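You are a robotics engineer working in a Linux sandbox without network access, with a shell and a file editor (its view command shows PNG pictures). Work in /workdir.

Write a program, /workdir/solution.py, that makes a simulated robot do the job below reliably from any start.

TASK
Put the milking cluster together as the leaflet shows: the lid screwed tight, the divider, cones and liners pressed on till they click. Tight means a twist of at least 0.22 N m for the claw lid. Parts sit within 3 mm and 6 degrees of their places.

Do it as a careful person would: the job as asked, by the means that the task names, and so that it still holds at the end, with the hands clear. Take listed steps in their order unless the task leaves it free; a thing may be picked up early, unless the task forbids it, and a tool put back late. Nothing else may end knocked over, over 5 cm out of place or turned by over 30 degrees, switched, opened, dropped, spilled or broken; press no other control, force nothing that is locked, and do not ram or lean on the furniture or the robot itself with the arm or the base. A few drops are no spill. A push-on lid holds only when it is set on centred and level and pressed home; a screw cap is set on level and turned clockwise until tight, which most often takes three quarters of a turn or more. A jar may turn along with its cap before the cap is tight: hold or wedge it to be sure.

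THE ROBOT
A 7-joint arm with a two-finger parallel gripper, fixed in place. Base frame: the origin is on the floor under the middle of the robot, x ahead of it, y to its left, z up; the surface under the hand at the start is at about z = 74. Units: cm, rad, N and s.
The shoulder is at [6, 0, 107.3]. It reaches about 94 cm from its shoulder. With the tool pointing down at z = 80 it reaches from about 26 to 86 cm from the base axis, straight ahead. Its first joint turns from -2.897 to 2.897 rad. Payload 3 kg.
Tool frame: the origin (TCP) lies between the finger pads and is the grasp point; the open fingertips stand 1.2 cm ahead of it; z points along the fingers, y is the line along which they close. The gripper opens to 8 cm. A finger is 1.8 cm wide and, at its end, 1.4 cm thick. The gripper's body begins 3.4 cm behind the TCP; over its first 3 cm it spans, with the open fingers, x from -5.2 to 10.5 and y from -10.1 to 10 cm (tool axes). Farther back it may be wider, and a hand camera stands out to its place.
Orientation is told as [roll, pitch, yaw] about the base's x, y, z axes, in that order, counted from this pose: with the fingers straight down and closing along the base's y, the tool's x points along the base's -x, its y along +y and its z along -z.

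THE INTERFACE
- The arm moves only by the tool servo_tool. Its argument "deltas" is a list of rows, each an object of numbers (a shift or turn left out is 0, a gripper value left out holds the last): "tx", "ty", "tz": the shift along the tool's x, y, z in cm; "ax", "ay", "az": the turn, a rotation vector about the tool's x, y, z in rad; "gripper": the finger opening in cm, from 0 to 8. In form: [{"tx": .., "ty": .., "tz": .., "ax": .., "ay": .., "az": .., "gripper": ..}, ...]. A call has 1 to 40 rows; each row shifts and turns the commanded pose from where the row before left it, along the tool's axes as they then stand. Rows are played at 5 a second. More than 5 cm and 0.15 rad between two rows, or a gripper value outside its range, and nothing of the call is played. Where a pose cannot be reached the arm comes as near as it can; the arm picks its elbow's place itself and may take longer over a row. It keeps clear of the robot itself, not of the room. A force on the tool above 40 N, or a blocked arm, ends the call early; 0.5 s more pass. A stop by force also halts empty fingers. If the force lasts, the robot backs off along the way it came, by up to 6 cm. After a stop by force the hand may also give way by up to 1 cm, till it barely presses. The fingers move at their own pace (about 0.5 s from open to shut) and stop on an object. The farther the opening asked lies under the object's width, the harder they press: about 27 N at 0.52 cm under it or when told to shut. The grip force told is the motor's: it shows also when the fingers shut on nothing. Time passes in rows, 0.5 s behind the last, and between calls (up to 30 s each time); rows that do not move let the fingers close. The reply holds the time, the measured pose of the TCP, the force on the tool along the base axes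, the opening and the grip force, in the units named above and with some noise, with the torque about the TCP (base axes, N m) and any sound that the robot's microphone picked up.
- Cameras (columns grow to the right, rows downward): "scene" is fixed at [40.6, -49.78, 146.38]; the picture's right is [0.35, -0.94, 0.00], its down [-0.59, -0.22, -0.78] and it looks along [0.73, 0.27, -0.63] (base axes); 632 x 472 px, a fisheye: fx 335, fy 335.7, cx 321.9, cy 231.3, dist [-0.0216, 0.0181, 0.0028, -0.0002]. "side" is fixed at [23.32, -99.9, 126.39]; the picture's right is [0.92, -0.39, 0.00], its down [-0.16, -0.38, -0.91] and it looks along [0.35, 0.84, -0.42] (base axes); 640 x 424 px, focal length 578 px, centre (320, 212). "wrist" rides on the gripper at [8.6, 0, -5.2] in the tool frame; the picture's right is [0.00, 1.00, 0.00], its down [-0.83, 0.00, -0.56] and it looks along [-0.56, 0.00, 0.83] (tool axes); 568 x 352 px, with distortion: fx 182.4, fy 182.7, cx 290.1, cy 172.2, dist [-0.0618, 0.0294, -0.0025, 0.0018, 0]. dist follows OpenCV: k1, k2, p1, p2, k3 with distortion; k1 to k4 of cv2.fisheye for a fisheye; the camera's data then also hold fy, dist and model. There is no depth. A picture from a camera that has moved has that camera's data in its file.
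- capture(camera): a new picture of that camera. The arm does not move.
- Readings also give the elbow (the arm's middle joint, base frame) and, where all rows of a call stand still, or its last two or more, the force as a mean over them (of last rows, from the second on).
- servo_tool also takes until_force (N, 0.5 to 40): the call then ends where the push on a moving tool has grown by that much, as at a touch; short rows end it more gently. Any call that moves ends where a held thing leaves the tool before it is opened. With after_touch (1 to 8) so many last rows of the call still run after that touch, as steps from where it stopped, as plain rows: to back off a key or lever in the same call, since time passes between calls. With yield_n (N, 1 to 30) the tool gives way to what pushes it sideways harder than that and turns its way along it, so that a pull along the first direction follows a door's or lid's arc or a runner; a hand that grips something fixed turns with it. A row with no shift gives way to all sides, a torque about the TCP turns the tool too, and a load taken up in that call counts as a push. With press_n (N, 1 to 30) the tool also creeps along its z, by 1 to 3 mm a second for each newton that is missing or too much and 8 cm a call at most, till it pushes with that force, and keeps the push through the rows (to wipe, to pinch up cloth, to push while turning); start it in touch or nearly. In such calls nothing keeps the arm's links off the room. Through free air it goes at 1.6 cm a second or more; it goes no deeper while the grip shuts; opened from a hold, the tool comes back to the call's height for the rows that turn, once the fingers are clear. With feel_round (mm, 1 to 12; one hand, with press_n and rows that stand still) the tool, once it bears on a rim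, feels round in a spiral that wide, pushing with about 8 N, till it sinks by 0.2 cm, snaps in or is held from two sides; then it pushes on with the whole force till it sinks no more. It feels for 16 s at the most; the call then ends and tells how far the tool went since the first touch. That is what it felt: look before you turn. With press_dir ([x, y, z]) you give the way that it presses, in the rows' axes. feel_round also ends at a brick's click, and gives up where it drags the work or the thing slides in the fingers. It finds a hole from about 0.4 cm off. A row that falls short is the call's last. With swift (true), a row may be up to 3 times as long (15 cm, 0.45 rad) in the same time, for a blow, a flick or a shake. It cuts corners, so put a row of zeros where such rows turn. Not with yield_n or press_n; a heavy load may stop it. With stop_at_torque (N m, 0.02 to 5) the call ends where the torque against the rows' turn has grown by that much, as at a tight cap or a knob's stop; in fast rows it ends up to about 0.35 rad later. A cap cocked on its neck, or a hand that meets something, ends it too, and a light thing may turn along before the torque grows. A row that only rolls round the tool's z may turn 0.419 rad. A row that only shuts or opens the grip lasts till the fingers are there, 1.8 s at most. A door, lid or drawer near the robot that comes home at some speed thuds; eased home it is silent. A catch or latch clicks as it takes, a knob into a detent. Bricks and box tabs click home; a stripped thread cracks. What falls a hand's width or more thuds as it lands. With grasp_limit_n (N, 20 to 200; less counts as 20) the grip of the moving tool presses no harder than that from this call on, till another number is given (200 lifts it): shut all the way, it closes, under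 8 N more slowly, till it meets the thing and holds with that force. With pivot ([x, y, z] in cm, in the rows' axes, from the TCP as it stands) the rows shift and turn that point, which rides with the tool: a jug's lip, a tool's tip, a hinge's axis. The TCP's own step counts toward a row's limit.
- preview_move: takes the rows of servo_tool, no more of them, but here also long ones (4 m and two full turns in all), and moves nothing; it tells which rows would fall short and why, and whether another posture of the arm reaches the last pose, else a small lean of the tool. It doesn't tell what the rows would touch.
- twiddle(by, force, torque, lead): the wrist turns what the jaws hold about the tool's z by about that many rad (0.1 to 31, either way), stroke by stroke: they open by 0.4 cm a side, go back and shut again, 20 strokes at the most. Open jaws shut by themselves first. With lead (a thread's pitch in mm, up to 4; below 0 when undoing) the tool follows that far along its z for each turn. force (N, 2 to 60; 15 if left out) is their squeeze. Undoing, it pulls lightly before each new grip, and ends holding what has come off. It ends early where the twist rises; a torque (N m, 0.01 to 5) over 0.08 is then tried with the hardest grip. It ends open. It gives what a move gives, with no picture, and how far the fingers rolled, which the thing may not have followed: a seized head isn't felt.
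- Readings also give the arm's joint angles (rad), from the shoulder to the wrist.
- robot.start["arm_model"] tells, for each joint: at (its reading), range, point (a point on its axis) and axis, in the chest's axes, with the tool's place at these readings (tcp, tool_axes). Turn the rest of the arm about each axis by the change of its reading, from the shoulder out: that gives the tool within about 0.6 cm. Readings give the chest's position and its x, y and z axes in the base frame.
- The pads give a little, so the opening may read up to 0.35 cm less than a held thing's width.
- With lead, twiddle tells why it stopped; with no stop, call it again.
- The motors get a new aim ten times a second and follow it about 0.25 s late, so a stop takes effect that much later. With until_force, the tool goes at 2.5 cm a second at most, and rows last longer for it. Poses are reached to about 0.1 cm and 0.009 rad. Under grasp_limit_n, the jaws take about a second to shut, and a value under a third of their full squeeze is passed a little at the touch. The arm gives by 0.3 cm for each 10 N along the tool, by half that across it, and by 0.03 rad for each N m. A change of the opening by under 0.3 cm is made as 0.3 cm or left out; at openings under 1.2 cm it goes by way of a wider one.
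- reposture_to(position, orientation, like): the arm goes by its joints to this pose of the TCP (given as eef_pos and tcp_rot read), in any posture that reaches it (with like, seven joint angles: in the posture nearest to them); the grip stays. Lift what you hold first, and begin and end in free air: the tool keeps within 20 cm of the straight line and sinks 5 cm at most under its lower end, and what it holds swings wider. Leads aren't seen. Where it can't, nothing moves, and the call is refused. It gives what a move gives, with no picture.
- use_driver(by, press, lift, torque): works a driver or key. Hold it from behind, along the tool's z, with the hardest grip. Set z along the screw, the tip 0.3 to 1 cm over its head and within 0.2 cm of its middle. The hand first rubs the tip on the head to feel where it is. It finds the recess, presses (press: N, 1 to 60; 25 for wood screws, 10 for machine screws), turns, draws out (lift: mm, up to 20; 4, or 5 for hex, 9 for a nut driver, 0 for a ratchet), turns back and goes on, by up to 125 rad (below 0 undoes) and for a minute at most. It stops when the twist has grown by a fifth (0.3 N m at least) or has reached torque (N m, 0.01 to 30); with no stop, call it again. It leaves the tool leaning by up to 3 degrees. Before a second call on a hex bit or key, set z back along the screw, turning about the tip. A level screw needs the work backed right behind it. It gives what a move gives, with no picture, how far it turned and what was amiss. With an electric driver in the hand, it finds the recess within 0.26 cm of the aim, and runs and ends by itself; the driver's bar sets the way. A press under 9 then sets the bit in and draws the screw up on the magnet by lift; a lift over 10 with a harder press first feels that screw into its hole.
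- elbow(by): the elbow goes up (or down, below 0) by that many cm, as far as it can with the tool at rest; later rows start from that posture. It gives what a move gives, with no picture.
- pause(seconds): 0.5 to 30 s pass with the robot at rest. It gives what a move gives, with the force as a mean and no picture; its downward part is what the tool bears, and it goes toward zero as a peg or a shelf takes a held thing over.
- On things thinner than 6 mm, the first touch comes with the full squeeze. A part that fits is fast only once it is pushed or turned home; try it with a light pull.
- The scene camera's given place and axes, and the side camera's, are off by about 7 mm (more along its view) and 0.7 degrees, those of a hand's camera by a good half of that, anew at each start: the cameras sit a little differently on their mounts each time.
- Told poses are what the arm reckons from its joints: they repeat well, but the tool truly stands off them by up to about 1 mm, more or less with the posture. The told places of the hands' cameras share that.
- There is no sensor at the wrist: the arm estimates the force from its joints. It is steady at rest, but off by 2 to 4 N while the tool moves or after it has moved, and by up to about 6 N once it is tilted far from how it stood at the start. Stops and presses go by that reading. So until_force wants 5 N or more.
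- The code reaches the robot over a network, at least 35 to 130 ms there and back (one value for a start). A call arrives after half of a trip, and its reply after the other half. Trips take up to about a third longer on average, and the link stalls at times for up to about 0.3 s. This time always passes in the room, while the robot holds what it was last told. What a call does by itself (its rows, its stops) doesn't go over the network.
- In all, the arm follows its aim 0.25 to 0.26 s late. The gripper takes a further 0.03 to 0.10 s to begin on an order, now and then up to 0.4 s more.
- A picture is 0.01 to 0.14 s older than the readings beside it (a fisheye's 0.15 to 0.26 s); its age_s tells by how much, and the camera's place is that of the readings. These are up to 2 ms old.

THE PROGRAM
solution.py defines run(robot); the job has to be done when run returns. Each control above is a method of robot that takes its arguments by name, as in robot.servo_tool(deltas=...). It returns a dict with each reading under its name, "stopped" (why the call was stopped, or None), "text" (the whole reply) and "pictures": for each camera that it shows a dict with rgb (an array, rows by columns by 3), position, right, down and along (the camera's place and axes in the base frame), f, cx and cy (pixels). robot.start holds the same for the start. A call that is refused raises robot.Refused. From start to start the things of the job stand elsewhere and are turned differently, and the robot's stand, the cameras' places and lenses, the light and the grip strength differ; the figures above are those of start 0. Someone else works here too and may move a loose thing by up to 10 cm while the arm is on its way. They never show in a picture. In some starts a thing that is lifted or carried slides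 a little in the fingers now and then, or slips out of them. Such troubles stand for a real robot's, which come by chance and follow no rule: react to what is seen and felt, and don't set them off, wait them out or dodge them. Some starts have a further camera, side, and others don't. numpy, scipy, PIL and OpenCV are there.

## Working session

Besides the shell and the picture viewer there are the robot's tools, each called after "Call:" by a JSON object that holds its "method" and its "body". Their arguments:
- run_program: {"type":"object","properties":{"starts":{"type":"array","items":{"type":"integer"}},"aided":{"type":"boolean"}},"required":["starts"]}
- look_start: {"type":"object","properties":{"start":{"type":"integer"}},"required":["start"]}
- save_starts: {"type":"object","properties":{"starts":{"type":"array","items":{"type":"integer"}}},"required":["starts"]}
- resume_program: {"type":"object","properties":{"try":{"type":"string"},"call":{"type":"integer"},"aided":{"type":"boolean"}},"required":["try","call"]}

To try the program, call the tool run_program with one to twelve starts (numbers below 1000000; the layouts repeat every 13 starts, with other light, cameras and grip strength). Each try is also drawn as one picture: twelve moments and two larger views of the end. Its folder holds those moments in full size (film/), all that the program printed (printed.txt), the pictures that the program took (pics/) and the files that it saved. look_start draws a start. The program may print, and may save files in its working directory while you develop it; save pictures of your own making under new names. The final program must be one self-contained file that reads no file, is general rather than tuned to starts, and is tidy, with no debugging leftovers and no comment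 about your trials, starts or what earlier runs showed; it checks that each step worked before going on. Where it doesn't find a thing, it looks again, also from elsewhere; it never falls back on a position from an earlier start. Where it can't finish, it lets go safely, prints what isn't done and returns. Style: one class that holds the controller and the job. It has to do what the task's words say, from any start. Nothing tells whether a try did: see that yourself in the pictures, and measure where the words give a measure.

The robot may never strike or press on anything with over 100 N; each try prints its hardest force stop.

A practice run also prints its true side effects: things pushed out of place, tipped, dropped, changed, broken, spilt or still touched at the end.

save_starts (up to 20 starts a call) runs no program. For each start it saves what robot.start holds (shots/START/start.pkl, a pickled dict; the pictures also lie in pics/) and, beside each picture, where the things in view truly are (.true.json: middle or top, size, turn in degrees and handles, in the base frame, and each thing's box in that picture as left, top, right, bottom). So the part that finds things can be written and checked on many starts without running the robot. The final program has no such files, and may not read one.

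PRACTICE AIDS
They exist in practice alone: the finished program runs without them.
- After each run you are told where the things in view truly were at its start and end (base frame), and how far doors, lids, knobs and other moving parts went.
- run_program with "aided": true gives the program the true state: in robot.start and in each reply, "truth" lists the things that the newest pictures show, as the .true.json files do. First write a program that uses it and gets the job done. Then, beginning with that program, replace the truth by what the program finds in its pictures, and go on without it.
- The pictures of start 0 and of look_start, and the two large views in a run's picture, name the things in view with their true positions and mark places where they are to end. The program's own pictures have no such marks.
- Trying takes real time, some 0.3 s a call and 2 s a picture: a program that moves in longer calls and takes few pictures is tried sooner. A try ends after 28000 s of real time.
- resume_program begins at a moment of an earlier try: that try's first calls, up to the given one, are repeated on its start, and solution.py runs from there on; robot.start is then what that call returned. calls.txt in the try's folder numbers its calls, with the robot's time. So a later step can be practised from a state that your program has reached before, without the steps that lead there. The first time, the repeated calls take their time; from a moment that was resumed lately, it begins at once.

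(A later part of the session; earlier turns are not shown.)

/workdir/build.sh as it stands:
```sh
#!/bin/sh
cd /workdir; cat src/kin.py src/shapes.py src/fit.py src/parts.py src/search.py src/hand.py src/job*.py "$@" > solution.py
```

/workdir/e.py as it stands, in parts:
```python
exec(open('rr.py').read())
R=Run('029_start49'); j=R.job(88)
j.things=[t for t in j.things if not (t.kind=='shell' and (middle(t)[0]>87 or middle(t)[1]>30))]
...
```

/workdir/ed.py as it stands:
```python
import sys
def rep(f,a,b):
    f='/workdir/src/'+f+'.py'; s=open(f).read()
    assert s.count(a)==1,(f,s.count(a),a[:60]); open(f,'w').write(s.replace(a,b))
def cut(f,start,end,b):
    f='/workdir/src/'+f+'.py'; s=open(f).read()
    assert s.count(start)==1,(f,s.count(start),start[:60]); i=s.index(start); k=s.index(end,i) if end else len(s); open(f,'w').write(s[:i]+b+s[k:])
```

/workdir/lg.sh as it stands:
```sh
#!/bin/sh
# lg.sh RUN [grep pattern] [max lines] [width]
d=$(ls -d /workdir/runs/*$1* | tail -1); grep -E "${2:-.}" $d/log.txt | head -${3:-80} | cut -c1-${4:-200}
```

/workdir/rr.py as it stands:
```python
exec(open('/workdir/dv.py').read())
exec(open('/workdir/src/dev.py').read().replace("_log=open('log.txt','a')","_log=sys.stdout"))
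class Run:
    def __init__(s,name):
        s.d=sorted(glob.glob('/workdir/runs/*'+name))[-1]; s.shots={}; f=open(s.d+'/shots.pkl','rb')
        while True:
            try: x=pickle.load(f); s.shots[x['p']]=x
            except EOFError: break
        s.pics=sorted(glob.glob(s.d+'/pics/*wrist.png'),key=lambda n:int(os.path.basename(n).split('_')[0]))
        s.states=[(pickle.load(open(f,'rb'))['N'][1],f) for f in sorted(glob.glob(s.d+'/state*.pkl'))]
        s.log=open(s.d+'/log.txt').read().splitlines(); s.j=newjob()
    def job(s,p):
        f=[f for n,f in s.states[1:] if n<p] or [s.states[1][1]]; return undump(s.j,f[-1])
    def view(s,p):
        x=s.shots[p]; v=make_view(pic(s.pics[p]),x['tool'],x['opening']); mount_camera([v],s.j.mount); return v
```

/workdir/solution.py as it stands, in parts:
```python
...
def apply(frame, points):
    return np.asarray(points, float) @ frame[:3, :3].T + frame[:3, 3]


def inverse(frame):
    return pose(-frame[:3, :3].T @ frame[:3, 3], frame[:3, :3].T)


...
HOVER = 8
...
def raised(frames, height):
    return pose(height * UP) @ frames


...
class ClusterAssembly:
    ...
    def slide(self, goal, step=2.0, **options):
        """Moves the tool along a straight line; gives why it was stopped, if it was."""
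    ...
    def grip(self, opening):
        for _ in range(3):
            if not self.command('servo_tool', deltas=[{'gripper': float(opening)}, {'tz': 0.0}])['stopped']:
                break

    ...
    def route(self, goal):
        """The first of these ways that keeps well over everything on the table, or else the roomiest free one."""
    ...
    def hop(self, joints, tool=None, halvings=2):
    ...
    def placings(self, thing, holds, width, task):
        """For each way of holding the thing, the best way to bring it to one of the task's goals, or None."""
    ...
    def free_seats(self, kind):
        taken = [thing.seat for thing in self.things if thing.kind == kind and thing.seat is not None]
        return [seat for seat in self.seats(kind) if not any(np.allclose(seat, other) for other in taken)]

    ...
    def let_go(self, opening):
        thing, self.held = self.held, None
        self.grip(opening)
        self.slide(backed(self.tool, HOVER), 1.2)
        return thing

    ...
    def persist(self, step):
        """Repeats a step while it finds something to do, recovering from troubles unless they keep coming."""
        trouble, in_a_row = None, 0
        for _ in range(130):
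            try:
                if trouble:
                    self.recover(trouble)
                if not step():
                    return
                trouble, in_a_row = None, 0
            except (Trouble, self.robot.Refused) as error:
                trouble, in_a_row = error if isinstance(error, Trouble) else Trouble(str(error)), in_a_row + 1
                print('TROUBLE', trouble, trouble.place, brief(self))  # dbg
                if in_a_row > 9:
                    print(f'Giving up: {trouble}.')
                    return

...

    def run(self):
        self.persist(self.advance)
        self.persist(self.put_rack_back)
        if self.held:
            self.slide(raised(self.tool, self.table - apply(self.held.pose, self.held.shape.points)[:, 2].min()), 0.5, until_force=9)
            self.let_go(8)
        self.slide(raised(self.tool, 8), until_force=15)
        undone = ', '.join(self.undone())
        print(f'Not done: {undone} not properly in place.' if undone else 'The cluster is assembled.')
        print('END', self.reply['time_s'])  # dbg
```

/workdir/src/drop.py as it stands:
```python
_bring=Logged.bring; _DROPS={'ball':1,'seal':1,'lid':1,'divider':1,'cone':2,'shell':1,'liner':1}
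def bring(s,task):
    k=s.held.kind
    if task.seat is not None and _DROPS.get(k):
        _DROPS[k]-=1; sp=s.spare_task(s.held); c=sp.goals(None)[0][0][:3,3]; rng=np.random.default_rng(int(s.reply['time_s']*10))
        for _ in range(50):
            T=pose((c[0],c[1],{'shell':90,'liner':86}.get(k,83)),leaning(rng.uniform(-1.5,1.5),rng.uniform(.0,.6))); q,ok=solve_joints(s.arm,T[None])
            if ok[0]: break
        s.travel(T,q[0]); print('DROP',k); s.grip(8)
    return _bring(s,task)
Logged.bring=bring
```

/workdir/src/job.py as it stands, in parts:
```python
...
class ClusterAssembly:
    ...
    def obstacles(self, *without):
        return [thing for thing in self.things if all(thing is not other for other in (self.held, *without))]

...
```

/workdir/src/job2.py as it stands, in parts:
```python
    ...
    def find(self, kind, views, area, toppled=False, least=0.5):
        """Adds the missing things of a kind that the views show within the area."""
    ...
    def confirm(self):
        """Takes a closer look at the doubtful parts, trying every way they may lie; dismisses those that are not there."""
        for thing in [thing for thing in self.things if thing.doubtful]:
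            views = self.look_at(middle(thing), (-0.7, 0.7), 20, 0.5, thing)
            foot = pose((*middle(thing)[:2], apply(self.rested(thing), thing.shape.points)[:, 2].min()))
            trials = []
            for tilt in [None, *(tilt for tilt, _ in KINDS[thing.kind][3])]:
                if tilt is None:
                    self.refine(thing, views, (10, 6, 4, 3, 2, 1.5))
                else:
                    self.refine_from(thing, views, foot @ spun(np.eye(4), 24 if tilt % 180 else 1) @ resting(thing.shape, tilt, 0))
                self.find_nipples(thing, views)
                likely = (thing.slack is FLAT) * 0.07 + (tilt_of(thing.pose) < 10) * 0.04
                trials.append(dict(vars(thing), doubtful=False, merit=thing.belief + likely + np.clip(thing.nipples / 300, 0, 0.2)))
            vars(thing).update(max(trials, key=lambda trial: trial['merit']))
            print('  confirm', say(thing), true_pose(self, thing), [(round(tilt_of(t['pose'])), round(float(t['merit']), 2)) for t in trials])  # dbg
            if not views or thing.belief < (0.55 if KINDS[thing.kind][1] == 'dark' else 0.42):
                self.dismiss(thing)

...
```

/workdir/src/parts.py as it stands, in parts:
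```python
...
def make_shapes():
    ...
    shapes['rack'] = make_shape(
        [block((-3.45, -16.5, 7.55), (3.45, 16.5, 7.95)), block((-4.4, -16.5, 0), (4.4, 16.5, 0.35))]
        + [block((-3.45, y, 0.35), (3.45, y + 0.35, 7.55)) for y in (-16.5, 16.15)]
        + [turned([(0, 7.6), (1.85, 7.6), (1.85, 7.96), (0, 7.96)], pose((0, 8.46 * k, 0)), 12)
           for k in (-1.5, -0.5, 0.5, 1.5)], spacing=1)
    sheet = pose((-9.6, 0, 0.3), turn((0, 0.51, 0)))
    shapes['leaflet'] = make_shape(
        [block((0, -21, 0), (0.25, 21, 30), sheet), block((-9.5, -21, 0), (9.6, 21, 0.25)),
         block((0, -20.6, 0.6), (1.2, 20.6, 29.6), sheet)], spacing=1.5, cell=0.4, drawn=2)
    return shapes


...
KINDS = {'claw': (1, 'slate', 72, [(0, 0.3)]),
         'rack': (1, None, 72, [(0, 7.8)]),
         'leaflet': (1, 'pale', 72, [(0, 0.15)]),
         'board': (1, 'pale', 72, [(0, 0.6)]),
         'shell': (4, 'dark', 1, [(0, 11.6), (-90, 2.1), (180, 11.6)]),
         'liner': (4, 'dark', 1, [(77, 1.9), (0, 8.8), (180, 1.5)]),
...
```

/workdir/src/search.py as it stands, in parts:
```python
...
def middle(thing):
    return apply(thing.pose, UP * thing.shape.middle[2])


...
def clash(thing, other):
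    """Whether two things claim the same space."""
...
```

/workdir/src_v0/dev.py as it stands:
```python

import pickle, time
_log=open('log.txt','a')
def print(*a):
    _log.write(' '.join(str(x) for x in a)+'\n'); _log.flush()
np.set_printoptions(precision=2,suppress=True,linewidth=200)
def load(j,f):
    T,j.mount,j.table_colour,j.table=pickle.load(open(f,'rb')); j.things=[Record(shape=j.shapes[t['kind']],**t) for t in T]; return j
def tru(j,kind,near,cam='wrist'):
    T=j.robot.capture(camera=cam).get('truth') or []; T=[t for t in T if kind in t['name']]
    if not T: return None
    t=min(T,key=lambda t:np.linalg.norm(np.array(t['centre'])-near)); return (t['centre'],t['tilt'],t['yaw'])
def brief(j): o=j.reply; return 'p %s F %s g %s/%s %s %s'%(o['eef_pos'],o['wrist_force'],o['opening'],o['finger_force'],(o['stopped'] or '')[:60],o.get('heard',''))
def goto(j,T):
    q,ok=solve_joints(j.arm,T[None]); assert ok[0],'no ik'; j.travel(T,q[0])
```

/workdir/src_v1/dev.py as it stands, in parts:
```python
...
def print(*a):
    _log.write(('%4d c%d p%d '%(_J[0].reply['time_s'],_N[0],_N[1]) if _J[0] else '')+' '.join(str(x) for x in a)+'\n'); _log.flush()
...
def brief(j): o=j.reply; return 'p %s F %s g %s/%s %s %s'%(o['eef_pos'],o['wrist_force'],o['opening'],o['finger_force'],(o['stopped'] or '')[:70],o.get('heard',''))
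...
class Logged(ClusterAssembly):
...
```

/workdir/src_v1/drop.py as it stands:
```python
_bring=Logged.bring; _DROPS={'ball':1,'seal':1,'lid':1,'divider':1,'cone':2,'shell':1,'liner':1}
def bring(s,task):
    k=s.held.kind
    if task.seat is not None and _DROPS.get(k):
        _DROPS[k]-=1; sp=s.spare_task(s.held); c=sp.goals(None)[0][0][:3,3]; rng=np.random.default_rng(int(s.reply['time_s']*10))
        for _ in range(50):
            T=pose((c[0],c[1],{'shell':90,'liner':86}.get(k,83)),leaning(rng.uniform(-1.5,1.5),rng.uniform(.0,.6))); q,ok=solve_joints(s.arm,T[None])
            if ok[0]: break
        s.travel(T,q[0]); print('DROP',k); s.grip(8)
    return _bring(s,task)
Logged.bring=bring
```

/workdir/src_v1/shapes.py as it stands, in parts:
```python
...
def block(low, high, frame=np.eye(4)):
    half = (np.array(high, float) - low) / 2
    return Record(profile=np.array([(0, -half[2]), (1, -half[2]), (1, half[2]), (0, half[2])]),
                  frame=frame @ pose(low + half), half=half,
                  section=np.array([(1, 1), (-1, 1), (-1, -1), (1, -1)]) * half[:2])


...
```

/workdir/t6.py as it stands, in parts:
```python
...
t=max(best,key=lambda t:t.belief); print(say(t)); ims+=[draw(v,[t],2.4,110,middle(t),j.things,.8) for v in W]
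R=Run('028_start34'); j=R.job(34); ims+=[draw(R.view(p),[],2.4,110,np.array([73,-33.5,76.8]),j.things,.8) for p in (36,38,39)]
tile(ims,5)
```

```bash
cd /workdir && cat > p9.py <<'EOF'
from ed import *
rep('parts',"block((0, -20.6, 0.6), (1.2, 20.6, 29.6), sheet)","block((0, -20.6, 0.6), (2.6, 20.6, 29.6), sheet)")
rep('job2',"""            if not views or thing.belief < (0.55 if KINDS[thing.kind][1] == 'dark' else 0.42):
""","""            if (not views or thing.merit < (0.63 if KINDS[thing.kind][1] == 'dark' else 0.47)
                    or any(clash(thing, other) for other in self.obstacles(thing) if other.kind == 'leaflet')):
""")
EOF
python3 p9.py; ./build.sh; cat > t8.py <<'EOF'
exec(open('rr.py').read())
def test(name,pj,kind,ps,area,pc,drop=lambda t:False):
    R=Run(name); j=R.job(pj); j.robot=Record(last_truth=R.shots[ps[-1]]['truth'])
    j.things=[t for t in j.things if not (t.kind==kind and t.seat is None and drop(t))]
    views=[R.view(p) for p in ps]; j.look_at=lambda *a:[R.view(p) for p in pc]
    t0=time.time(); j.find(kind,views,j.extent+(-16,8,-18,18) if area is None else area,True,.5); print('%.0fs'%(time.time()-t0))
    if pc: j.confirm()
test('029_start49',88,'shell',range(70,88),None,[],lambda t:middle(t)[0]>87 or middle(t)[1]>30)
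test('028_start34',34,'seal',range(35,38),(55,91,-50,-14),[38,39],lambda t:True)
test('028_start34',34,'seal',range(76,94),None,[94,95],lambda t:True)
EOF
python3 t8.py 2>&1 | cut -c1-220; grep -E 'DROP|found|confirm' runs/028_start34/log.txt | sed -n 17,26p | cut -c1-140
```

```text
  found shell [44.46 42.04 76.13] t90 y-56 e0.73 c0.73 m0.96 n46
23s
  found seal [ 73.29 -33.39  76.92] t100 y33 e0.64 c0.82 m1.06
2s
  confirm seal [ 73.21 -33.44  76.91] t100 y22 e0.48 c0.78 m0.68 | true-est [-0.21 -0.06 -0.11] tilt 109 yaw 115 [(105, 0.67), (8, 0.65), (100, 0.68)]
  found seal [ 73.24 -33.52  76.91] t100 y28 e0.67 c0.83 m0.91
13s
  confirm seal [ 73.19 -33.43  76.91] t100 y36 e0.66 c0.85 m0.82 | true-est [-0.19 -0.07 -0.11] tilt 109 yaw 115 [(100, 0.78), (0, 0.25), (100, 0.82)]
  85 c69 p18   found cone [47.61 33.08 76.15] t0 y-0 e0.82 c0.84 m1.15
  85 c69 p18   found seal [78.1  49.92 75.8 ] t0 y-0 e0.93 c0.99 m1.42
  85 c69 p18   found ball [70.36 29.08 75.  ] t0 y-0 e0.97 c0.99 m1.43
  85 c69 p18   found divider [60.79 42.57 75.1 ] t0 y64 e0.75 c0.72 m1.18 n178
 288 c211 p34 DROP seal
 308 c227 p37   found seal [ 74.84 -33.54  74.73] t22 y1 e0.55 c0.54 m0.66
 320 c237 p39   confirm seal [ 74.79 -33.3   74.92] t8 y1 e0.44 c0.61 m0.52 | true-est [-1.79 -0.2   1.88] tilt 109 yaw 115 [0.14 0.49 0.52]
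 559 c438 p93   found seal [ 74.95 -34.    74.27] t12 y0 e0.43 c0.56 m0.56
 577 c447 p95   confirm seal [ 74.78 -33.27  74.88] t11 y1 e0.45 c0.56 m0.50 | true-est [-1.78 -0.23  1.92] tilt 109 yaw 115 [0.12 0.45 0.5 
 739 c586 p132   found seal [ 75.23 -34.07  74.05] t6 y0 e0.44 c0.58 m0.60
```

```bash
cd /workdir && cat > p10.py <<'EOF'
from ed import *
cut('job5',"    def run(self):",None,'''    def leave(self):
        """Lowers anything still held until it touches, lets go and takes the hand away."""
        if self.held:
            lowest = apply(self.held.pose, self.held.shape.points)[:, 2].min()
            self.slide(raised(self.tool, self.table - lowest), 0.5, until_force=9)
        if self.held or self.reply['finger_force'] > 3:
            self.let_go(min(8, self.opening + 2))
        self.slide(raised(self.tool, HOVER), until_force=15)

    def run(self):
        for step in (self.advance, self.put_rack_back, self.leave):
            self.persist(step)
        undone = ', '.join(self.undone())
        print(f'Not done: {undone} not properly in place.' if undone else 'The cluster is assembled.')
        print('END', self.reply['time_s'])  # dbg
''')
rep('job5',"except (Trouble, self.robot.Refused) as error:","except Exception as error:")
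rep('job5',"                print('TROUBLE', trouble, trouble.place, brief(self))  # dbg\n","                print('TROUBLE', trouble, trouble.place, brief(self), '' if isinstance(error, Trouble) else traceback.format_exc())  # dbg\n")
open('/workdir/src/drop.py','w').write('''_bring=Logged.bring; _DROPS=[None]
def bring(s,task):
    if _DROPS[0] is None:
        rng=s.rng=np.random.default_rng(int(s.reply['time_s']*10)); _DROPS[0]=list(rng.choice(['ball','seal','lid','divider']+['cone','shell','liner']*2,4,replace=False)); print('DROPS',_DROPS)
    k=s.held.kind; rng=s.rng
    if task.seat is not None and k in _DROPS[0] and (KINDS[k][0]==1 or rng.random()<.5 or len(s.free_seats(k))==1):
        _DROPS[0].remove(k); u=rng.random(); pl=s.placings(s.held,[inverse(s.in_hand)],s.width,task)[0]
        if pl and u>.2:
            way=[s.joints,*s.route(pl.above)]; x=min(1,(u-.2)/.65)*(len(way)-1); i=min(int(x),len(way)-2)
            for q in way[1:i+1]: s.hop(q)
            s.hop(way[i]+(x-i)*(way[i+1]-way[i]))
        print('DROP',k,'u %.2f'%u,s.tool[:3,3]); s.grip(8)
    return _bring(s,task)
Logged.bring=bring
''')
EOF
python3 p10.py; ./build.sh src/dev.py src/drop.py; python3 -c "import ast;ast.parse(open('solution.py').read())"
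```

```text
(no output)
```

Call:
{"method": "run_program", "body": {"starts": [47,49,44,42,39,40], "aided": true}}

```text
start 47: the program ran to its end; ended at 1470 s after 873 calls; force stops 0; side effects: none; picture: runs/030_start47/film.png
truly, at the start (base frame, cm): valve ball middle [70.2, 29.1, 75.0], turned 52.0 degrees; claw seal middle [78.0, 50.0, 75.8], turned -90.0 degrees; teat cup shell middle [66.1, -34.6, 79.9], turned -132.0 degrees; teat cup shell middle [57.7, -3.3, 79.9], turned 81.0 degrees; teat cup shell middle [48.5, -11.3, 79.9], turned 69.0 degrees; teat cup shell middle [58.4, -16.0, 79.9], turned 9.0 degrees; claw lid middle [57.5, 23.1, 76.3], turned 139.0 degrees; air divider middle [60.7, 42.6, 75.1], turned -117.0 degrees; amber sight cone middle [47.5, 33.1, 76.1], turned -63.0 degrees; teat cup liner middle [73.7, 8.4, 77.3], turned -47.0 degrees; amber sight cone middle [81.0, 20.7, 76.1], turned -151.0 degrees; teat cup liner middle [88.1, -25.1, 76.1], turned -36.0 degrees; amber sight cone middle [66.2, 63.7, 76.1], turned 84.0 degrees; teat cup liner middle [77.2, 1.5, 76.1], turned -134.0 degrees; amber sight cone middle [47.8, 49.2, 76.1], turned 92.0 degrees; teat cup liner middle [50.9, -25.9, 76.1], turned 177.0 degrees
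truly, at the end (base frame, cm): valve ball middle [67.0, 11.9, 77.2], turned -22.0 degrees; claw seal middle [67.0, 12.0, 78.7], turned 116.0 degrees; teat cup shell middle [66.1, -34.6, 79.9], turned -132.0 degrees; teat cup shell middle [57.7, -3.3, 79.9], turned 81.0 degrees; teat cup shell middle [48.5, -11.3, 79.9], turned 69.0 degrees; teat cup shell middle [58.4, -16.0, 79.9], turned 9.0 degrees; claw lid middle [67.0, 12.0, 80.9], turned -70.0 degrees; air divider middle [67.0, 12.0, 83.1], turned -174.0 degrees; amber sight cone middle [47.5, 33.1, 76.1], turned -63.0 degrees; teat cup liner middle [56.9, 33.9, 76.1], turned 75.0 degrees; amber sight cone middle [81.0, 20.7, 76.1], turned -151.0 degrees; teat cup liner middle [88.1, -25.1, 76.1], turned -36.0 degrees; amber sight cone middle [66.2, 63.7, 76.1], turned 84.0 degrees; teat cup liner middle [59.1, 53.7, 76.1], turned 90.0 degrees; amber sight cone middle [47.8, 49.2, 76.1], turned 92.0 degrees; teat cup liner middle [50.9, -25.9, 76.1], turned 177.0 degrees

start 49: the program ran to its end; ended at 1944 s after 1439 calls; force stops 0; side effects: none; picture: runs/030_start49/film.png
truly, at the start (base frame, cm): valve ball middle [60.8, 46.4, 75.0], turned 60.0 degrees; claw seal middle [77.7, 45.3, 75.8], turned -87.0 degrees; teat cup shell middle [66.7, -25.0, 79.9], turned -74.0 degrees; teat cup shell middle [55.8, 2.5, 79.9], turned -68.0 degrees; teat cup shell middle [62.8, -35.1, 79.9], turned -43.0 degrees; teat cup shell middle [82.3, -45.9, 79.9], turned 9.0 degrees; claw lid middle [67.6, 15.7, 76.5], turned -172.0 degrees; air divider middle [80.4, 4.1, 75.1], turned 41.0 degrees; amber sight cone middle [51.7, 26.9, 76.1], turned -90.0 degrees; teat cup liner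 middle [62.1, -10.7, 76.1], turned -162.0 degrees; amber sight cone middle [44.8, 43.7, 76.1], turned -32.0 degrees; teat cup liner middle [65.6, -43.8, 76.1], turned 46.0 degrees; amber sight cone middle [66.1, 53.9, 76.1], turned -52.0 degrees; teat cup liner middle [54.0, -38.6, 76.1], turned -108.0 degrees; amber sight cone middle [63.5, 40.0, 76.1], turned -83.0 degrees; teat cup liner middle [55.8, -26.7, 76.1], turned 167.0 degrees
truly, at the end (base frame, cm): valve ball middle [67.0, 6.9, 77.2], turned -58.0 degrees; claw seal middle [67.0, 7.0, 78.7], turned -136.0 degrees; teat cup shell middle [72.9, 13.4, 86.4], turned -89.0 degrees; teat cup shell middle [72.8, 0.5, 86.4], turned -90.0 degrees; teat cup shell middle [60.0, 13.4, 86.4], turned -91.0 degrees; teat cup shell middle [60.0, 0.5, 86.4], turned -89.0 degrees; claw lid middle [67.0, 7.0, 80.9], turned -3.0 degrees; air divider middle [67.0, 7.0, 83.0], turned 89.0 degrees; amber sight cone middle [73.4, 13.4, 80.2], turned -140.0 degrees; teat cup liner middle [73.4, 0.5, 90.2], turned -106.0 degrees; amber sight cone middle [60.6, 13.4, 80.2], turned -43.0 degrees; teat cup liner middle [60.6, 0.6, 90.2], turned 137.0 degrees; amber sight cone middle [60.6, 0.6, 80.2], turned -133.0 degrees; teat cup liner middle [60.6, 13.4, 90.2], turned -73.0 degrees; amber sight cone middle [73.4, 0.6, 80.2], turned -127.0 degrees; teat cup liner middle [73.5, 13.4, 90.2], turned -132.0 degrees

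start 44: the program ran to its end; ended at 3996 s after 2519 calls; force stops 1, the hardest at 40 N; side effects: none; picture: runs/030_start44/film.png
truly, at the start (base frame, cm): valve ball middle [78.3, 3.6, 75.0], turned -169.0 degrees; claw seal middle [76.8, 31.2, 75.8], turned -85.0 degrees; teat cup shell middle [67.1, -27.2, 79.9], turned 171.0 degrees; teat cup shell middle [43.4, -25.5, 79.9], turned -160.0 degrees; teat cup shell middle [52.3, -11.3, 79.9], turned -124.0 degrees; teat cup shell middle [57.2, -53.2, 79.9], turned -75.0 degrees; claw lid middle [79.9, 11.9, 76.8], turned -116.0 degrees; air divider middle [67.3, 42.1, 75.1], turned 166.0 degrees; amber sight cone middle [53.6, 21.4, 76.1], turned -120.0 degrees; teat cup liner middle [79.3, -11.2, 76.2], turned -42.0 degrees; amber sight cone middle [42.3, -5.7, 76.1], turned 25.0 degrees; teat cup liner middle [83.9, -45.7, 76.1], turned -64.0 degrees; amber sight cone middle [62.7, 10.4, 76.1], turned 32.0 degrees; teat cup liner middle [66.3, -41.9, 76.1], turned -125.0 degrees; amber sight cone middle [67.4, 26.8, 76.1], turned -108.0 degrees; teat cup liner middle [53.2, -42.8, 76.1], turned -126.0 degrees
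truly, at the end (base frame, cm): valve ball middle [67.0, -7.9, 77.2], turned 33.0 degrees; claw seal middle [67.0, -8.0, 78.7], turned -117.0 degrees; teat cup shell middle [67.1, -27.2, 79.9], turned 171.0 degrees; teat cup shell middle [43.4, -25.5, 79.9], turned -160.0 degrees; teat cup shell middle [52.3, -11.3, 79.9], turned -124.0 degrees; teat cup shell middle [57.2, -53.2, 79.9], turned -75.0 degrees; claw lid middle [67.0, -8.0, 80.9], turned 70.0 degrees; air divider middle [67.0, -8.0, 83.0], turned 99.0 degrees; amber sight cone middle [73.4, -14.4, 80.2], turned 162.0 degrees; teat cup liner middle [51.5, 37.0, 76.1], turned -25.0 degrees; amber sight cone middle [73.4, -1.6, 80.2], turned 92.0 degrees; teat cup liner middle [83.9, -45.7, 76.1], turned -64.0 degrees; amber sight cone middle [84.4, -13.3, 75.7], turned 160.0 degrees; teat cup liner middle [66.3, -41.9, 76.1], turned -125.0 degrees; amber sight cone middle [60.6, -1.6, 80.2], turned -133.0 degrees; teat cup liner middle [51.4, -38.8, 76.1], turned 30.0 degrees

start 42: the program ran to its end; ended at 4271 s after 2337 calls; force stops 1, the hardest at 40 N; side effects: none; picture: runs/030_start42/film.png
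truly, at the start (base frame, cm): valve ball middle [53.3, 46.2, 75.0], turned -71.0 degrees; claw seal middle [77.7, 39.3, 75.8], turned -92.0 degrees; teat cup shell middle [75.5, -49.7, 79.9], turned 105.0 degrees; teat cup shell middle [54.3, -11.0, 79.9], turned 165.0 degrees; teat cup shell middle [54.3, -26.1, 79.9], turned 85.0 degrees; teat cup shell middle [62.6, -44.2, 79.9], turned -3.0 degrees; claw lid middle [79.1, 20.1, 76.8], turned 15.0 degrees; air divider middle [81.4, 4.2, 75.1], turned 51.0 degrees; amber sight cone middle [60.5, 25.0, 76.1], turned -52.0 degrees; teat cup liner middle [64.7, 23.7, 76.1], turned 153.0 degrees; amber sight cone middle [54.9, 53.5, 76.1], turned 117.0 degrees; teat cup liner middle [79.4, -8.7, 76.1], turned -153.0 degrees; amber sight cone middle [80.4, 11.4, 76.1], turned 79.0 degrees; teat cup liner middle [70.2, -24.6, 76.3], turned -19.0 degrees; amber sight cone middle [67.3, 34.5, 76.1], turned -91.0 degrees; teat cup liner middle [66.8, -34.9, 76.1], turned -169.0 degrees
truly, at the end (base frame, cm): valve ball middle [67.1, 2.0, 77.2], turned -96.0 degrees; claw seal middle [67.0, 2.0, 78.7], turned -76.0 degrees; teat cup shell middle [55.1, 35.3, 79.9], turned 122.0 degrees; teat cup shell middle [64.6, -22.4, 79.9], turned 179.0 degrees; teat cup shell middle [54.3, -26.1, 79.9], turned 85.0 degrees; teat cup shell middle [58.6, -47.7, 79.9], turned 5.0 degrees; claw lid middle [67.0, 2.0, 80.9], turned -148.0 degrees; air divider middle [67.0, 2.0, 83.1], turned 76.0 degrees; amber sight cone middle [60.5, 25.0, 76.1], turned -52.0 degrees; teat cup liner middle [64.7, 23.7, 76.1], turned 153.0 degrees; amber sight cone middle [54.9, 53.5, 76.1], turned 117.0 degrees; teat cup liner middle [64.5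, 45.4, 76.1], turned 109.0 degrees; amber sight cone middle [80.4, 11.4, 76.1], turned 79.0 degrees; teat cup liner middle [54.3, -36.7, 76.1], turned 47.0 degrees; amber sight cone middle [67.3, 34.5, 76.1], turned -91.0 degrees; teat cup liner middle [66.8, -35.0, 76.1], turned -152.0 degrees

start 39: the program ran to its end; ended at 3198 s after 2188 calls; force stops 0; side effects: wj ball on the floor; picture: runs/030_start39/film.png
truly, at the start (base frame, cm): valve ball middle [47.2, 1.0, 75.0], turned -31.0 degrees; claw seal middle [77.7, 34.6, 75.8], turned -91.0 degrees; teat cup shell middle [64.7, -39.8, 79.9], turned 9.0 degrees; teat cup shell middle [64.4, -27.7, 79.9], turned 6.0 degrees; teat cup shell middle [60.6, -56.7, 79.9], turned 172.0 degrees; teat cup shell middle [88.1, -41.4, 79.9], turned 78.0 degrees; claw lid middle [59.2, 8.3, 76.0], turned 28.0 degrees; air divider middle [65.9, -20.2, 75.1], turned 21.0 degrees; amber sight cone middle [59.8, 20.1, 76.1], turned -70.0 degrees; teat cup liner middle [88.4, -33.3, 76.2], turned 29.0 degrees; amber sight cone middle [78.3, 7.8, 76.1], turned -77.0 degrees; teat cup liner middle [60.4, -5.6, 79.3], turned 79.0 degrees; amber sight cone middle [87.6, 23.9, 76.1], turned -6.0 degrees; teat cup liner middle [51.8, -23.9, 76.1], turned 108.0 degrees; amber sight cone middle [63.7, 33.6, 76.1], turned -38.0 degrees; teat cup liner middle [51.4, -40.3, 76.1], turned -81.0 degrees
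truly, at the end (base frame, cm): valve ball middle [-116.0, -203.3, 1.0], turned 119.0 degrees; claw seal middle [77.7, 34.6, 75.8], turned -91.0 degrees; teat cup shell middle [64.7, -39.8, 79.9], turned 9.0 degrees; teat cup shell middle [64.4, -27.7, 79.9], turned 6.0 degrees; teat cup shell middle [60.6, -56.7, 79.9], turned 172.0 degrees; teat cup shell middle [88.1, -41.4, 79.9], turned 78.0 degrees; claw lid middle [59.2, 8.3, 76.0], turned 28.0 degrees; air divider middle [65.9, -20.2, 75.1], turned 21.0 degrees; amber sight cone middle [49.3, 17.6, 76.1], turned -49.0 degrees; teat cup liner middle [88.4, -33.3, 76.2], turned 29.0 degrees; amber sight cone middle [63.4, 31.4, 76.1], turned -60.0 degrees; teat cup liner middle [49.3, 33.6, 76.1], turned -15.0 degrees; amber sight cone middle [87.6, 23.9, 76.1], turned -6.0 degrees; teat cup liner middle [51.8, -23.9, 76.1], turned 108.0 degrees; amber sight cone middle [67.3, 17.5, 76.1], turned -38.0 degrees; teat cup liner middle [51.4, -40.3, 76.1], turned -81.0 degrees

start 40: the program ran to its end; ended at 1434 s after 976 calls; force stops 0; side effects: none; picture: runs/030_start40/film.png
truly, at the start (base frame, cm): valve ball middle [59.7, 5.9, 75.0], turned -165.0 degrees; claw seal middle [78.0, 30.0, 75.8], turned -90.0 degrees; teat cup shell middle [78.3, -3.0, 79.9], turned 69.0 degrees; teat cup shell middle [46.6, -18.8, 79.9], turned -139.0 degrees; teat cup shell middle [67.5, -27.8, 79.9], turned -62.0 degrees; teat cup shell middle [57.6, -41.8, 79.9], turned 157.0 degrees; claw lid middle [92.0, 21.4, 76.0], turned -101.0 degrees; air divider middle [67.7, -14.0, 75.6], turned -45.0 degrees; amber sight cone middle [47.8, 22.2, 76.1], turned -16.0 degrees; teat cup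 liner middle [53.4, -3.9, 76.1], turned 93.0 degrees; amber sight cone middle [64.9, 20.9, 76.1], turned 88.0 degrees; teat cup liner middle [54.4, -17.3, 76.3], turned 75.0 degrees; amber sight cone middle [67.8, 12.5, 76.1], turned 119.0 degrees; teat cup liner middle [78.3, -14.3, 76.1], turned 114.0 degrees; amber sight cone middle [57.1, 22.7, 76.1], turned -120.0 degrees; teat cup liner middle [71.7, -55.4, 76.1], turned -165.0 degrees
truly, at the end (base frame, cm): valve ball middle [67.0, -7.9, 77.2], turned -99.0 degrees; claw seal middle [67.0, -8.0, 78.7], turned -163.0 degrees; teat cup shell middle [78.3, -3.0, 79.9], turned 69.0 degrees; teat cup shell middle [46.6, -18.8, 79.9], turned -139.0 degrees; teat cup shell middle [67.5, -27.8, 79.9], turned -62.0 degrees; teat cup shell middle [57.6, -41.8, 79.9], turned 157.0 degrees; claw lid middle [98.3, 22.5, 76.0], turned -82.0 degrees; air divider middle [67.7, -14.0, 75.6], turned -45.0 degrees; amber sight cone middle [47.8, 22.2, 76.1], turned -16.0 degrees; teat cup liner middle [53.4, -3.9, 76.1], turned 93.0 degrees; amber sight cone middle [64.9, 20.9, 76.1], turned 88.0 degrees; teat cup liner middle [54.4, -17.3, 76.3], turned 75.0 degrees; amber sight cone middle [67.8, 12.5, 76.1], turned 119.0 degrees; teat cup liner middle [47.5, -54.6, 76.1], turned -34.0 degrees; amber sight cone middle [57.1, 22.7, 76.1], turned -120.0 degrees; teat cup liner middle [71.7, -55.4, 76.1], turned -165.0 degrees
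```

```bash
cd /workdir; for s in 47 44 42 40 49; do echo == $s; ./lg.sh 030_start$s 'DROP |TROUBLE|Giving|Not done|Trace|Error|STOP' 14 105; done
```

```text
== 47
 238 c160 p30 DROP ball u 0.64 [68.82 17.29 87.33]
 240 c161 p30 TROUBLE the ball slipped out [68.87 17.29 74.  ] p [68.87, 17.29, 87.33] F [0.2, 0.4, 0.3] 
 360 c258 p42 TROUBLE the hand did not get to its place [64.46 11.01 80.48] p [64.5, 11.02, 81.02] F [-0.
 501 c372 p58 TROUBLE the lid is not where it was [57.52 23.07 76.45] p [57.53, 23.08, 83.9] F [-0.8, -0.
 561 c418 p65 DROP lid u 0.39 [66.55 23.77 84.93]
 562 c419 p65 TROUBLE the lid slipped out [66.57 23.75 74.  ] p [66.57, 23.75, 84.9] F [-1.0, -0.6, 0.4] 
 735 c522 p78 DROP divider u 0.99 [66.96 11.99 92.34]
 737 c523 p78 TROUBLE the divider slipped out [67.01 12.02 74.  ] p [67.01, 12.02, 92.34] F [0.5, -0.5, 0
 832 c556 p85 TROUBLE no divider can be taken [62.89 10.57 75.1 ] p [62.59, 9.32, 87.35] F [0.5, -0.4, 0.
 863 c579 p90 TROUBLE no divider can be taken [63.33  9.77 75.96] p [62.33, 9.2, 87.31] F [-1.3, 0.5, 1.3
 924 c602 p95 TROUBLE no divider can be taken [64.02 13.78 76.48] p [62.9, 12.73, 87.6] F [-1.7, -0.9, 1.
 955 c625 p100 TROUBLE no divider can be taken [64.57 13.88 75.55] p [63.37, 12.41, 87.64] F [0.2, -0.1, 
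1056 c658 p107 TROUBLE no divider can be taken [71.09  6.86 75.85] p [69.77, 5.84, 87.22] F [-0.4, -0.9, 
1177 c707 p117 TROUBLE the divider is not where it was [60.36 15.53 75.1 ] p [58.86, 14.59, 79.98] F [0.8
== 44
 288 c184 p33 DROP seal u 0.17 [73.95 30.81 84.56]
 290 c185 p33 TROUBLE the seal slipped out [73.95 30.81 74.  ] p [73.95, 30.81, 84.56] F [0.6, -0.8, -1.0
 329 c213 p39 TROUBLE the seal is not where it was [76.57 31.34 75.88] p [78.61, 31.05, 84.8] F [0.9, 0.9
 473 c326 p53 TROUBLE the lid is not where it was [79.79 11.81 76.8 ] p [79.81, 11.82, 80.15] F [0.9, -0.
 503 c350 p58 TROUBLE the lid is not where it was [79.77 11.84 76.8 ] p [79.81, 11.84, 79.7] F [-0.1, 0.1
 549 c386 p65 TROUBLE the lid is not where it was [79.86 12.14 76.8 ] p [79.92, 12.12, 80.17] F [1.0, -0.
 592 c420 p72 TROUBLE the lid is not where it was [79.78 11.83 76.8 ] p [79.8, 11.91, 80.29] F [0.0, -1.0
 786 c561 p109 TROUBLE a lid is nowhere to be seen [66.97 -7.93 76.8 ] p [64.63, -11.49, 97.66] F [-0.5, 
 987 c655 p122 DROP divider u 0.28 [69.75 37.5  87.64]
 989 c656 p122 TROUBLE the divider slipped out [69.77 37.56 74.  ] p [69.77, 37.56, 87.64] F [-0.7, 0.4, 
1452 c934 p164 TROUBLE the divider is not where it was [51.39 11.27 75.81] p [47.63, 12.38, 78.14] F [0.6
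1613 c1028 p179   STOP servo_tool  at 40 N  [50.28, 13.2, 76.06] ['advance', 'install', 'carry_out', 'pic
2483 c1659 p266 DROP cone u 0.45 [69.67  8.42 92.13]
2484 c1660 p266 TROUBLE the cone slipped out [69.66  8.41 74.  ] p [69.66, 8.41, 92.14] F [0.9, -0.9, -0.
== 42
 217 c131 p25 DROP ball u 0.73 [68.04  8.67 91.04]
 219 c132 p25 TROUBLE the ball slipped out [68.11  8.51 74.  ] p [68.11, 8.51, 91.04] F [1.6, -1.4, -0.3]
 460 c316 p46   STOP servo_tool  at 40 N  [66.98, 1.99, 81.43] ['install', 'carry_out', 'mount_part', 'pu
 532 c346 p51 TROUBLE the divider is not where it was [81.4   4.28 75.1 ] p [81.36, 4.31, 79.89] F [1.1, 
 578 c382 p56 DROP divider u 0.92 [66.94  1.99 92.31]
 579 c383 p56 TROUBLE the divider slipped out [66.96  2.   74.  ] p [66.96, 2.0, 92.31] F [2.4, 0.1, 0.6]
 838 c528 p94 TROUBLE there is no room to shift the rack None p [67.01, -17.15, 85.94] F [0.3, -0.1, -1.2
 854 c529 p94 TROUBLE there is no room to shift the rack None p [67.01, -17.15, 85.94] F [0.1, -0.2, -1.1
 869 c530 p94 TROUBLE no divider can be taken [ 66.56 -23.14  75.57] p [67.01, -17.15, 85.94] F [0.3, -0.
 959 c598 p105 TROUBLE the divider is not where it was [ 66.92 -23.19  75.1 ] p [65.79, -22.75, 84.3] F [
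1261 c756 p146 TROUBLE no divider can be taken [64.19  4.2  75.55] p [63.29, 2.86, 87.1] F [0.7, -0.9, -1
1332 c789 p153 TROUBLE no divider can be taken [63.56 -0.28 75.69] p [62.41, -0.99, 87.47] F [1.0, -1.0, 
1417 c851 p165 TROUBLE the divider is not where it was [62.98  0.32 75.71] p [62.06, -2.17, 79.96] F [0.9
1579 c938 p187 TROUBLE no divider can be taken [63.71 -0.17 76.12] p [62.54, -0.84, 87.4] F [1.3, -1.3, -
== 40
 411 c288 p41 TROUBLE the lid slipped out [91.52 21.41 74.  ] p [91.52, 21.41, 83.74] F [1.8, -1.1, -2.1]
 444 c312 p46 TROUBLE no lid can be taken [98.3  22.57 76.  ] p [86.39, 15.43, 97.06] F [1.1, 1.5, -1.8] 
 475 c335 p51 TROUBLE no lid can be taken [98.31 22.58 76.  ] p [86.4, 15.43, 97.03] F [0.1, 1.5, -0.4] g
 664 c477 p88 TROUBLE a lid is nowhere to be seen [66.98 -7.96 76.8 ] p [63.2, -9.98, 97.64] F [3.1, 1.5,
 810 c560 p110 TROUBLE no lid can be taken [98.29 22.58 76.  ] p [86.31, 15.47, 96.99] F [0.6, -0.3, 0.3]
 840 c583 p115 TROUBLE no lid can be taken [98.32 22.55 76.  ] p [86.36, 15.4, 97.09] F [0.8, 0.6, -1.5] 
1036 c726 p152 TROUBLE a lid is nowhere to be seen [66.98 -7.96 76.8 ] p [64.45, -11.36, 97.63] F [0.3, -
1185 c810 p174 TROUBLE no lid can be taken [98.29 22.56 76.  ] p [86.37, 15.43, 97.08] F [1.0, 0.5, -0.6]
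1216 c833 p179 TROUBLE no lid can be taken [98.3  22.56 76.  ] p [86.34, 15.45, 97.04] F [1.7, -0.9, -0.4
1408 c975 p216 TROUBLE a lid is nowhere to be seen [66.98 -7.96 76.8 ] p [64.42, -11.39, 97.66] F [1.2, -
1408 c975 p216 Giving up: a lid is nowhere to be seen.
1434 c976 p216 Not done: 1 lid, 1 divider, 4 cone, 4 shell, 4 liner not properly in place.
== 49
 199 c130 p24 DROP seal u 0.51 [76.7  25.37 93.  ]
 200 c131 p24 TROUBLE the seal slipped out [76.7  25.37 74.  ] p [76.7, 25.37, 92.99] F [-0.1, -1.0, 1.2]
 580 c404 p57 DROP cone u 0.93 [73.38 13.25 89.89]
 582 c405 p57 TROUBLE the cone slipped out [73.38 13.25 74.  ] p [73.38, 13.25, 89.89] F [-0.6, -0.3, 0.0
 763 c555 p71 TROUBLE the cone is not where it was [66.02 53.85 76.15] p [65.78, 53.41, 81.5] F [0.1, -1.
 833 c599 p78 DROP cone u 0.53 [68.78 28.43 94.33]
 835 c600 p78 TROUBLE the cone slipped out [68.8  28.32 74.  ] p [68.8, 28.32, 94.38] F [0.7, -0.7, 1.0] 
1743 c1293 p166 DROP liner u 0.87 [ 73.36  -0.12 105.09]
1745 c1294 p166 TROUBLE the liner slipped out [73.36 -0.14 74.  ] p [73.36, -0.14, 105.1] F [-2.0, -2.4, 
```

```bash
cd /workdir && for d in runs/02[5-9]_* runs/030*; do awk -v d=${d#runs/} '/ plan /{k=$5; pl=$0; sub(/.*(seat|spare) cost/,"",pl)} /gripped/{ if(k=="lid"){g=$0; sub(/.*gripped/,"",g); sub(/F \[.*\] g/,"",g); getline n; print d, pl, g, (n~/slipped/?"SLIP":"")} }' $d/log.txt; done | cut -c1-130
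```

```text
025_start0  0.2 w6.0 d0.4 lean0 tilt0 []  p [59.09, 8.27, 75.43]  5.78/27.1   
025_start1  7.0 w6.0 d0.8 lean-40 tilt40 []  p [91.49, 21.37, 75.73]  5.8/27.2   
025_start4  0.7 w6.0 d0.8 lean0 tilt0 []  p [74.29, 24.18, 76.72]  5.73/39.9   
026_start26  0.2 w6.0 d0.4 lean0 tilt0 []  p [59.01, 8.26, 75.42]  5.76/32.9   
026_start27  7.0 w6.0 d0.8 lean-40 tilt40 []  p [91.35, 21.38, 75.74]  5.78/30.1   
026_start27  0.4 w6.0 d0.4 lean0 tilt0 []  p [55.56, 13.61, 75.33]  5.9/30.3   
026_start28  1.2 w6.0 d0.4 lean0 tilt5 []  p [77.25, 11.97, 75.65]  5.77/30.6   
026_start29  0.7 w6.0 d0.8 lean0 tilt0 []  p [79.03, 20.04, 76.65]  5.85/30.5   
026_start31  0.7 w6.0 d0.8 lean0 tilt0 []  p [79.84, 12.1, 76.73]  5.86/35.8   
026_start32  0.3 w6.0 d0.4 lean0 tilt0 []  p [63.4, 50.89, 75.38]  5.8/30.7   
027_start28  0.6 w6.0 d0.4 lean0 tilt5 []  p [77.24, 12.03, 75.7]  5.89/31.1   
027_start32  0.3 w6.0 d0.4 lean0 tilt0 []  p [63.41, 50.94, 75.41]  5.9/30.9   SLIP
027_start32  0.3 w6.0 d0.4 lean0 tilt0 []  p [63.61, 50.31, 75.4]  5.88/30.6   SLIP
027_start32  0.3 w6.0 d0.4 lean0 tilt0 []  p [63.43, 50.07, 75.33]  5.8/30.5   
027_start33  0.6 w6.0 d0.4 lean0 tilt0 []  p [45.73, 9.6, 75.41]  5.78/45.5   
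027_start35  0.4 w6.0 d0.4 lean0 tilt0 []  p [48.46, 50.88, 75.38]  5.89/30.6   
027_start36  1.6 w6.0 d0.4 lean0 tilt0 []  p [67.77, 15.64, 75.86]  5.9/27.6   SLIP
027_start36  0.3 w6.0 d0.4 lean0 tilt15 []  p [68.41, 23.51, 76.19]  5.95/27.7   
027_start37  0.7 w6.0 d0.8 lean0 tilt9 []  p [66.86, 12.42, 76.4]  5.85/26.7   
027_start38  0.2 w6.0 d0.4 lean0 tilt0 []  p [61.32, 19.64, 75.36]  5.88/36.7   
028_start36  1.6 w6.0 d0.4 lean0 tilt0 []  p [67.78, 15.64, 75.87]  5.9/27.9   
028_start36  0.3 w6.0 d0.4 lean0 tilt0 []  p [69.61, 29.19, 75.39]  5.85/27.9   
028_start42  0.7 w6.0 d0.8 lean0 tilt0 []  p [79.1, 20.08, 76.69]  5.85/30.8   
029_start42  0.7 w6.0 d0.8 lean0 tilt0 []  p [79.02, 20.1, 76.71]  5.85/31.4   
029_start42  4.2 w6.0 d0.8 lean-24 tilt24 []  p [71.39, 53.91, 75.86]  5.77/31.1   
029_start42  0.3 w6.0 d0.4 lean0 tilt0 []  p [64.46, 47.15, 75.36]  5.88/31.3   
029_start44  0.7 w6.0 d0.8 lean0 tilt0 []  p [80.0, 12.09, 76.72]  5.71/41.4   
029_start44  0.3 w6.0 d0.4 lean0 tilt0 []  p [60.19, 31.13, 75.37]  5.8/41.5   
029_start47  0.2 w6.0 d0.4 lean0 tilt5 []  p [57.32, 23.11, 75.59]  5.84/32.9   
029_start47  4.8 w6.0 d0.8 lean-32 tilt32 []  p [65.51, -19.56, 75.76]  5.82/32.9   
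029_start47  0.3 w6.0 d0.4 lean0 tilt0 []  p [64.92, -24.05, 75.37]  5.89/33.1   
029_start49  1.6 w6.0 d0.4 lean0 tilt0 []  p [67.47, 15.64, 75.83]  5.85/35.3   
029_start49  0.2 w6.0 d0.4 lean0 tilt0 []  p [66.28, 28.06, 75.44]  5.88/35.3   
030_start40  7.0 w6.0 d0.8 lean-40 tilt40 []  p [91.46, 21.39, 75.78]  5.78/31.3   SLIP
030_start42  0.7 w6.0 d0.8 lean0 tilt0 []  p [79.03, 20.05, 76.71]  5.85/31.4   
030_start44  0.7 w6.0 d0.8 lean0 tilt0 []  p [79.79, 12.09, 76.66]  5.87/41.9   
030_start47  0.3 w6.0 d0.4 lean0 tilt0 []  p [65.61, 28.7, 75.37]  5.87/33.3   
030_start47  0.2 w6.0 d0.4 lean0 tilt0 []  p [66.36, 36.64, 75.41]  5.89/32.7   
030_start49  1.6 w6.0 d0.4 lean0 tilt0 []  p [67.55, 15.62, 75.82]  5.88/34.7   
```

```bash
cd /workdir && awk '$1>=440 && $1<=600' runs/030_start44/log.txt | cut -c1-190 | grep -v 'on seat' | head -16;  awk '$1>=737 && $1<=870' runs/030_start47/log.txt | cut -c1-220 | head; awk '$1>=579 && $1<=700' runs/030_start42/log.txt | cut -c1-220 | head -6
```

```text
 459 c314 p51   inspect seal [66.87 -8.08 78.87] t1 y75 e0.57 c0.74 m0.86 [-0.1  -0.15  0.17] | true-est [ 0.13  0.08 -0.17] tilt 0 yaw -116
 459 c314 p51 plan lid [79.91 12.01 76.8 ] t0 y-5 e0.46 c0.80 m1.00 seat cost 0.7 w6.0 d0.8 lean0 tilt0 []
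 466 c320 p52   track lid [79.79 11.81 76.8 ] t0 y-5 e0.51 c0.74 m1.00 shift 0.24 turn 0.0 | true-est [0.11 0.09 0.  ] tilt 0 yaw -116
 473 c326 p53   track lid [79.72 11.84 76.8 ] t0 y-5 e0.35 c0.75 m1.00 shift 0.08 turn 0.0 | true-est [ 0.18  0.06 -0.  ] tilt 0 yaw -116
 473 c326 p53 TROUBLE the lid is not where it was [79.79 11.81 76.8 ] p [79.81, 11.82, 80.15] F [0.9, -0.1, 0.5] g 8.01/0.0   
 493 c342 p56 plan lid [79.87 11.92 76.8 ] t0 y-5 e0.87 c0.88 m1.00 seat cost 0.9 w6.0 d0.4 lean0 tilt0 []
 499 c347 p57   track lid [79.77 11.84 76.8 ] t0 y-5 e0.53 c0.75 m1.00 shift 0.13 turn 0.0 | true-est [ 0.13  0.06 -0.  ] tilt 0 yaw -116
 503 c350 p58   track lid [79.71 11.85 76.8 ] t0 y-5 e0.34 c0.76 m1.00 shift 0.06 turn -0.0 | true-est [ 0.19  0.05 -0.  ] tilt 0 yaw -116
 503 c350 p58 TROUBLE the lid is not where it was [79.77 11.84 76.8 ] p [79.81, 11.84, 79.7] F [-0.1, 0.1, 1.0] g 8.01/0.0   
 535 c375 p63   confirm lid [79.88 12.06 76.8 ] t0 y-5 e0.67 c0.80 m0.84 | true-est [ 0.02 -0.16 -0.  ] tilt 0 yaw -116 [(0, 0.84), (0, 0.83), (146, 0.51)]
 535 c375 p63 plan lid [79.88 12.06 76.8 ] t0 y-5 e0.67 c0.80 m0.84 seat cost 0.8 w6.0 d0.8 lean0 tilt0 []
 542 c380 p64   track lid [79.86 12.14 76.8 ] t0 y-5 e0.56 c0.76 m0.84 shift 0.09 turn -0.0 | true-est [ 0.04 -0.24 -0.  ] tilt 0 yaw -116
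 549 c386 p65   track lid [79.96 12.16 76.8 ] t0 y-5 e0.31 c0.77 m0.84 shift 0.10 turn -0.0 | true-est [-0.06 -0.26 -0.  ] tilt 0 yaw -116
 549 c386 p65 TROUBLE the lid is not where it was [79.86 12.14 76.8 ] p [79.92, 12.12, 80.17] F [1.0, -0.7, -0.5] g 8.01/0.1   
 577 c409 p70   confirm lid [79.88 12.08 76.8 ] t0 y6 e0.69 c0.80 m0.85 | true-est [ 0.02 -0.18 -0.  ] tilt 0 yaw -116 [(0, 0.85), (0, 0.85), (146, 0.46)]
 577 c409 p70 plan lid [79.88 12.08 76.8 ] t0 y6 e0.69 c0.80 m0.85 seat cost 0.8 w6.0 d0.8 lean0 tilt0 []
 737 c523 p78 TROUBLE the divider slipped out [67.01 12.02 74.  ] p [67.01, 12.02, 92.34] F [0.5, -0.5, 0.0] g 7.98/0.0   
 751 c536 p81   on seat? divider [67.05 11.97 83.07] t1 y-173 e0.90 c0.68 m0.00 n0
 751 c536 p81   found divider [71.6  17.83 75.95] t124 y-116 e0.44 c0.82 m0.71 n27
 792 c546 p83   confirm divider [71.72 17.66 75.93] t109 y-149 e0.26 c0.85 m0.58 n12 | true-est [-4.72 -5.66  7.17] tilt 0 yaw -174 [(109, 0.57), (0, 0.56), (180, 0.56), (109, 0.58), (56, 0.52)]
 792 c546 p83   found divider [63.54 10.49 75.79] t56 y3 e0.46 c0.93 m0.69 n13
 832 c556 p85   confirm divider [62.89 10.57 75.1 ] t0 y20 e0.39 c0.75 m0.66 n2 | true-est [4.11 1.43 8.  ] tilt 0 yaw -174 [(56, 0.52), (0, 0.66), (180, 0.51), (109, 0.46), (56, 0.63)]
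 832 c556 p85 TROUBLE no divider can be taken [62.89 10.57 75.1 ] p [62.59, 9.32, 87.35] F [0.5, -0.4, 0.5] g 7.98/0.1   
 863 c579 p90   confirm divider [63.33  9.77 75.96] t109 y-156 e0.35 c0.98 m0.67 n4 | true-est [3.67 2.23 7.14] tilt 0 yaw -174 [(23, 0.51), (0, 0.58), (176, 0.56), (109, 0.67), (56, 0.45)]
 863 c579 p90 TROUBLE no divider can be taken [63.33  9.77 75.96] p [62.33, 9.2, 87.31] F [-1.3, 0.5, 1.3] g 7.98/0.1   
 579 c383 p56 TROUBLE the divider slipped out [66.96  2.   74.  ] p [66.96, 2.0, 92.31] F [2.4, 0.1, 0.6] g 8.01/0.0   
 596 c397 p59   on seat? divider [67.08  2.08 83.13] t1 y165 e0.52 c0.54 m0.00 n0
 698 c459 p76   on seat? divider [67.01  2.03 83.16] t3 y166 e0.66 c0.52 m0.00 n0
 698 c459 p76   found divider [ 67.39 -23.75  74.96] t164 y-95 e0.79 c0.91 m0.82 n11
 698 c459 p76   confirm divider [ 69.16 -21.2   75.1 ] t0 y-20 e0.79 c0.91 m0.89 n0 | true-est [-2.16 23.2   8.  ] tilt 0 yaw 76 [(164, 0.85), (0, 0.89), (180, 0.85), (109, 0.85), (56, 0.85)]
 698 c459 p76   found divider [ 67.39 -23.75  74.96] t164 y-95 e0.79 c0.91 m0.82 n11
```

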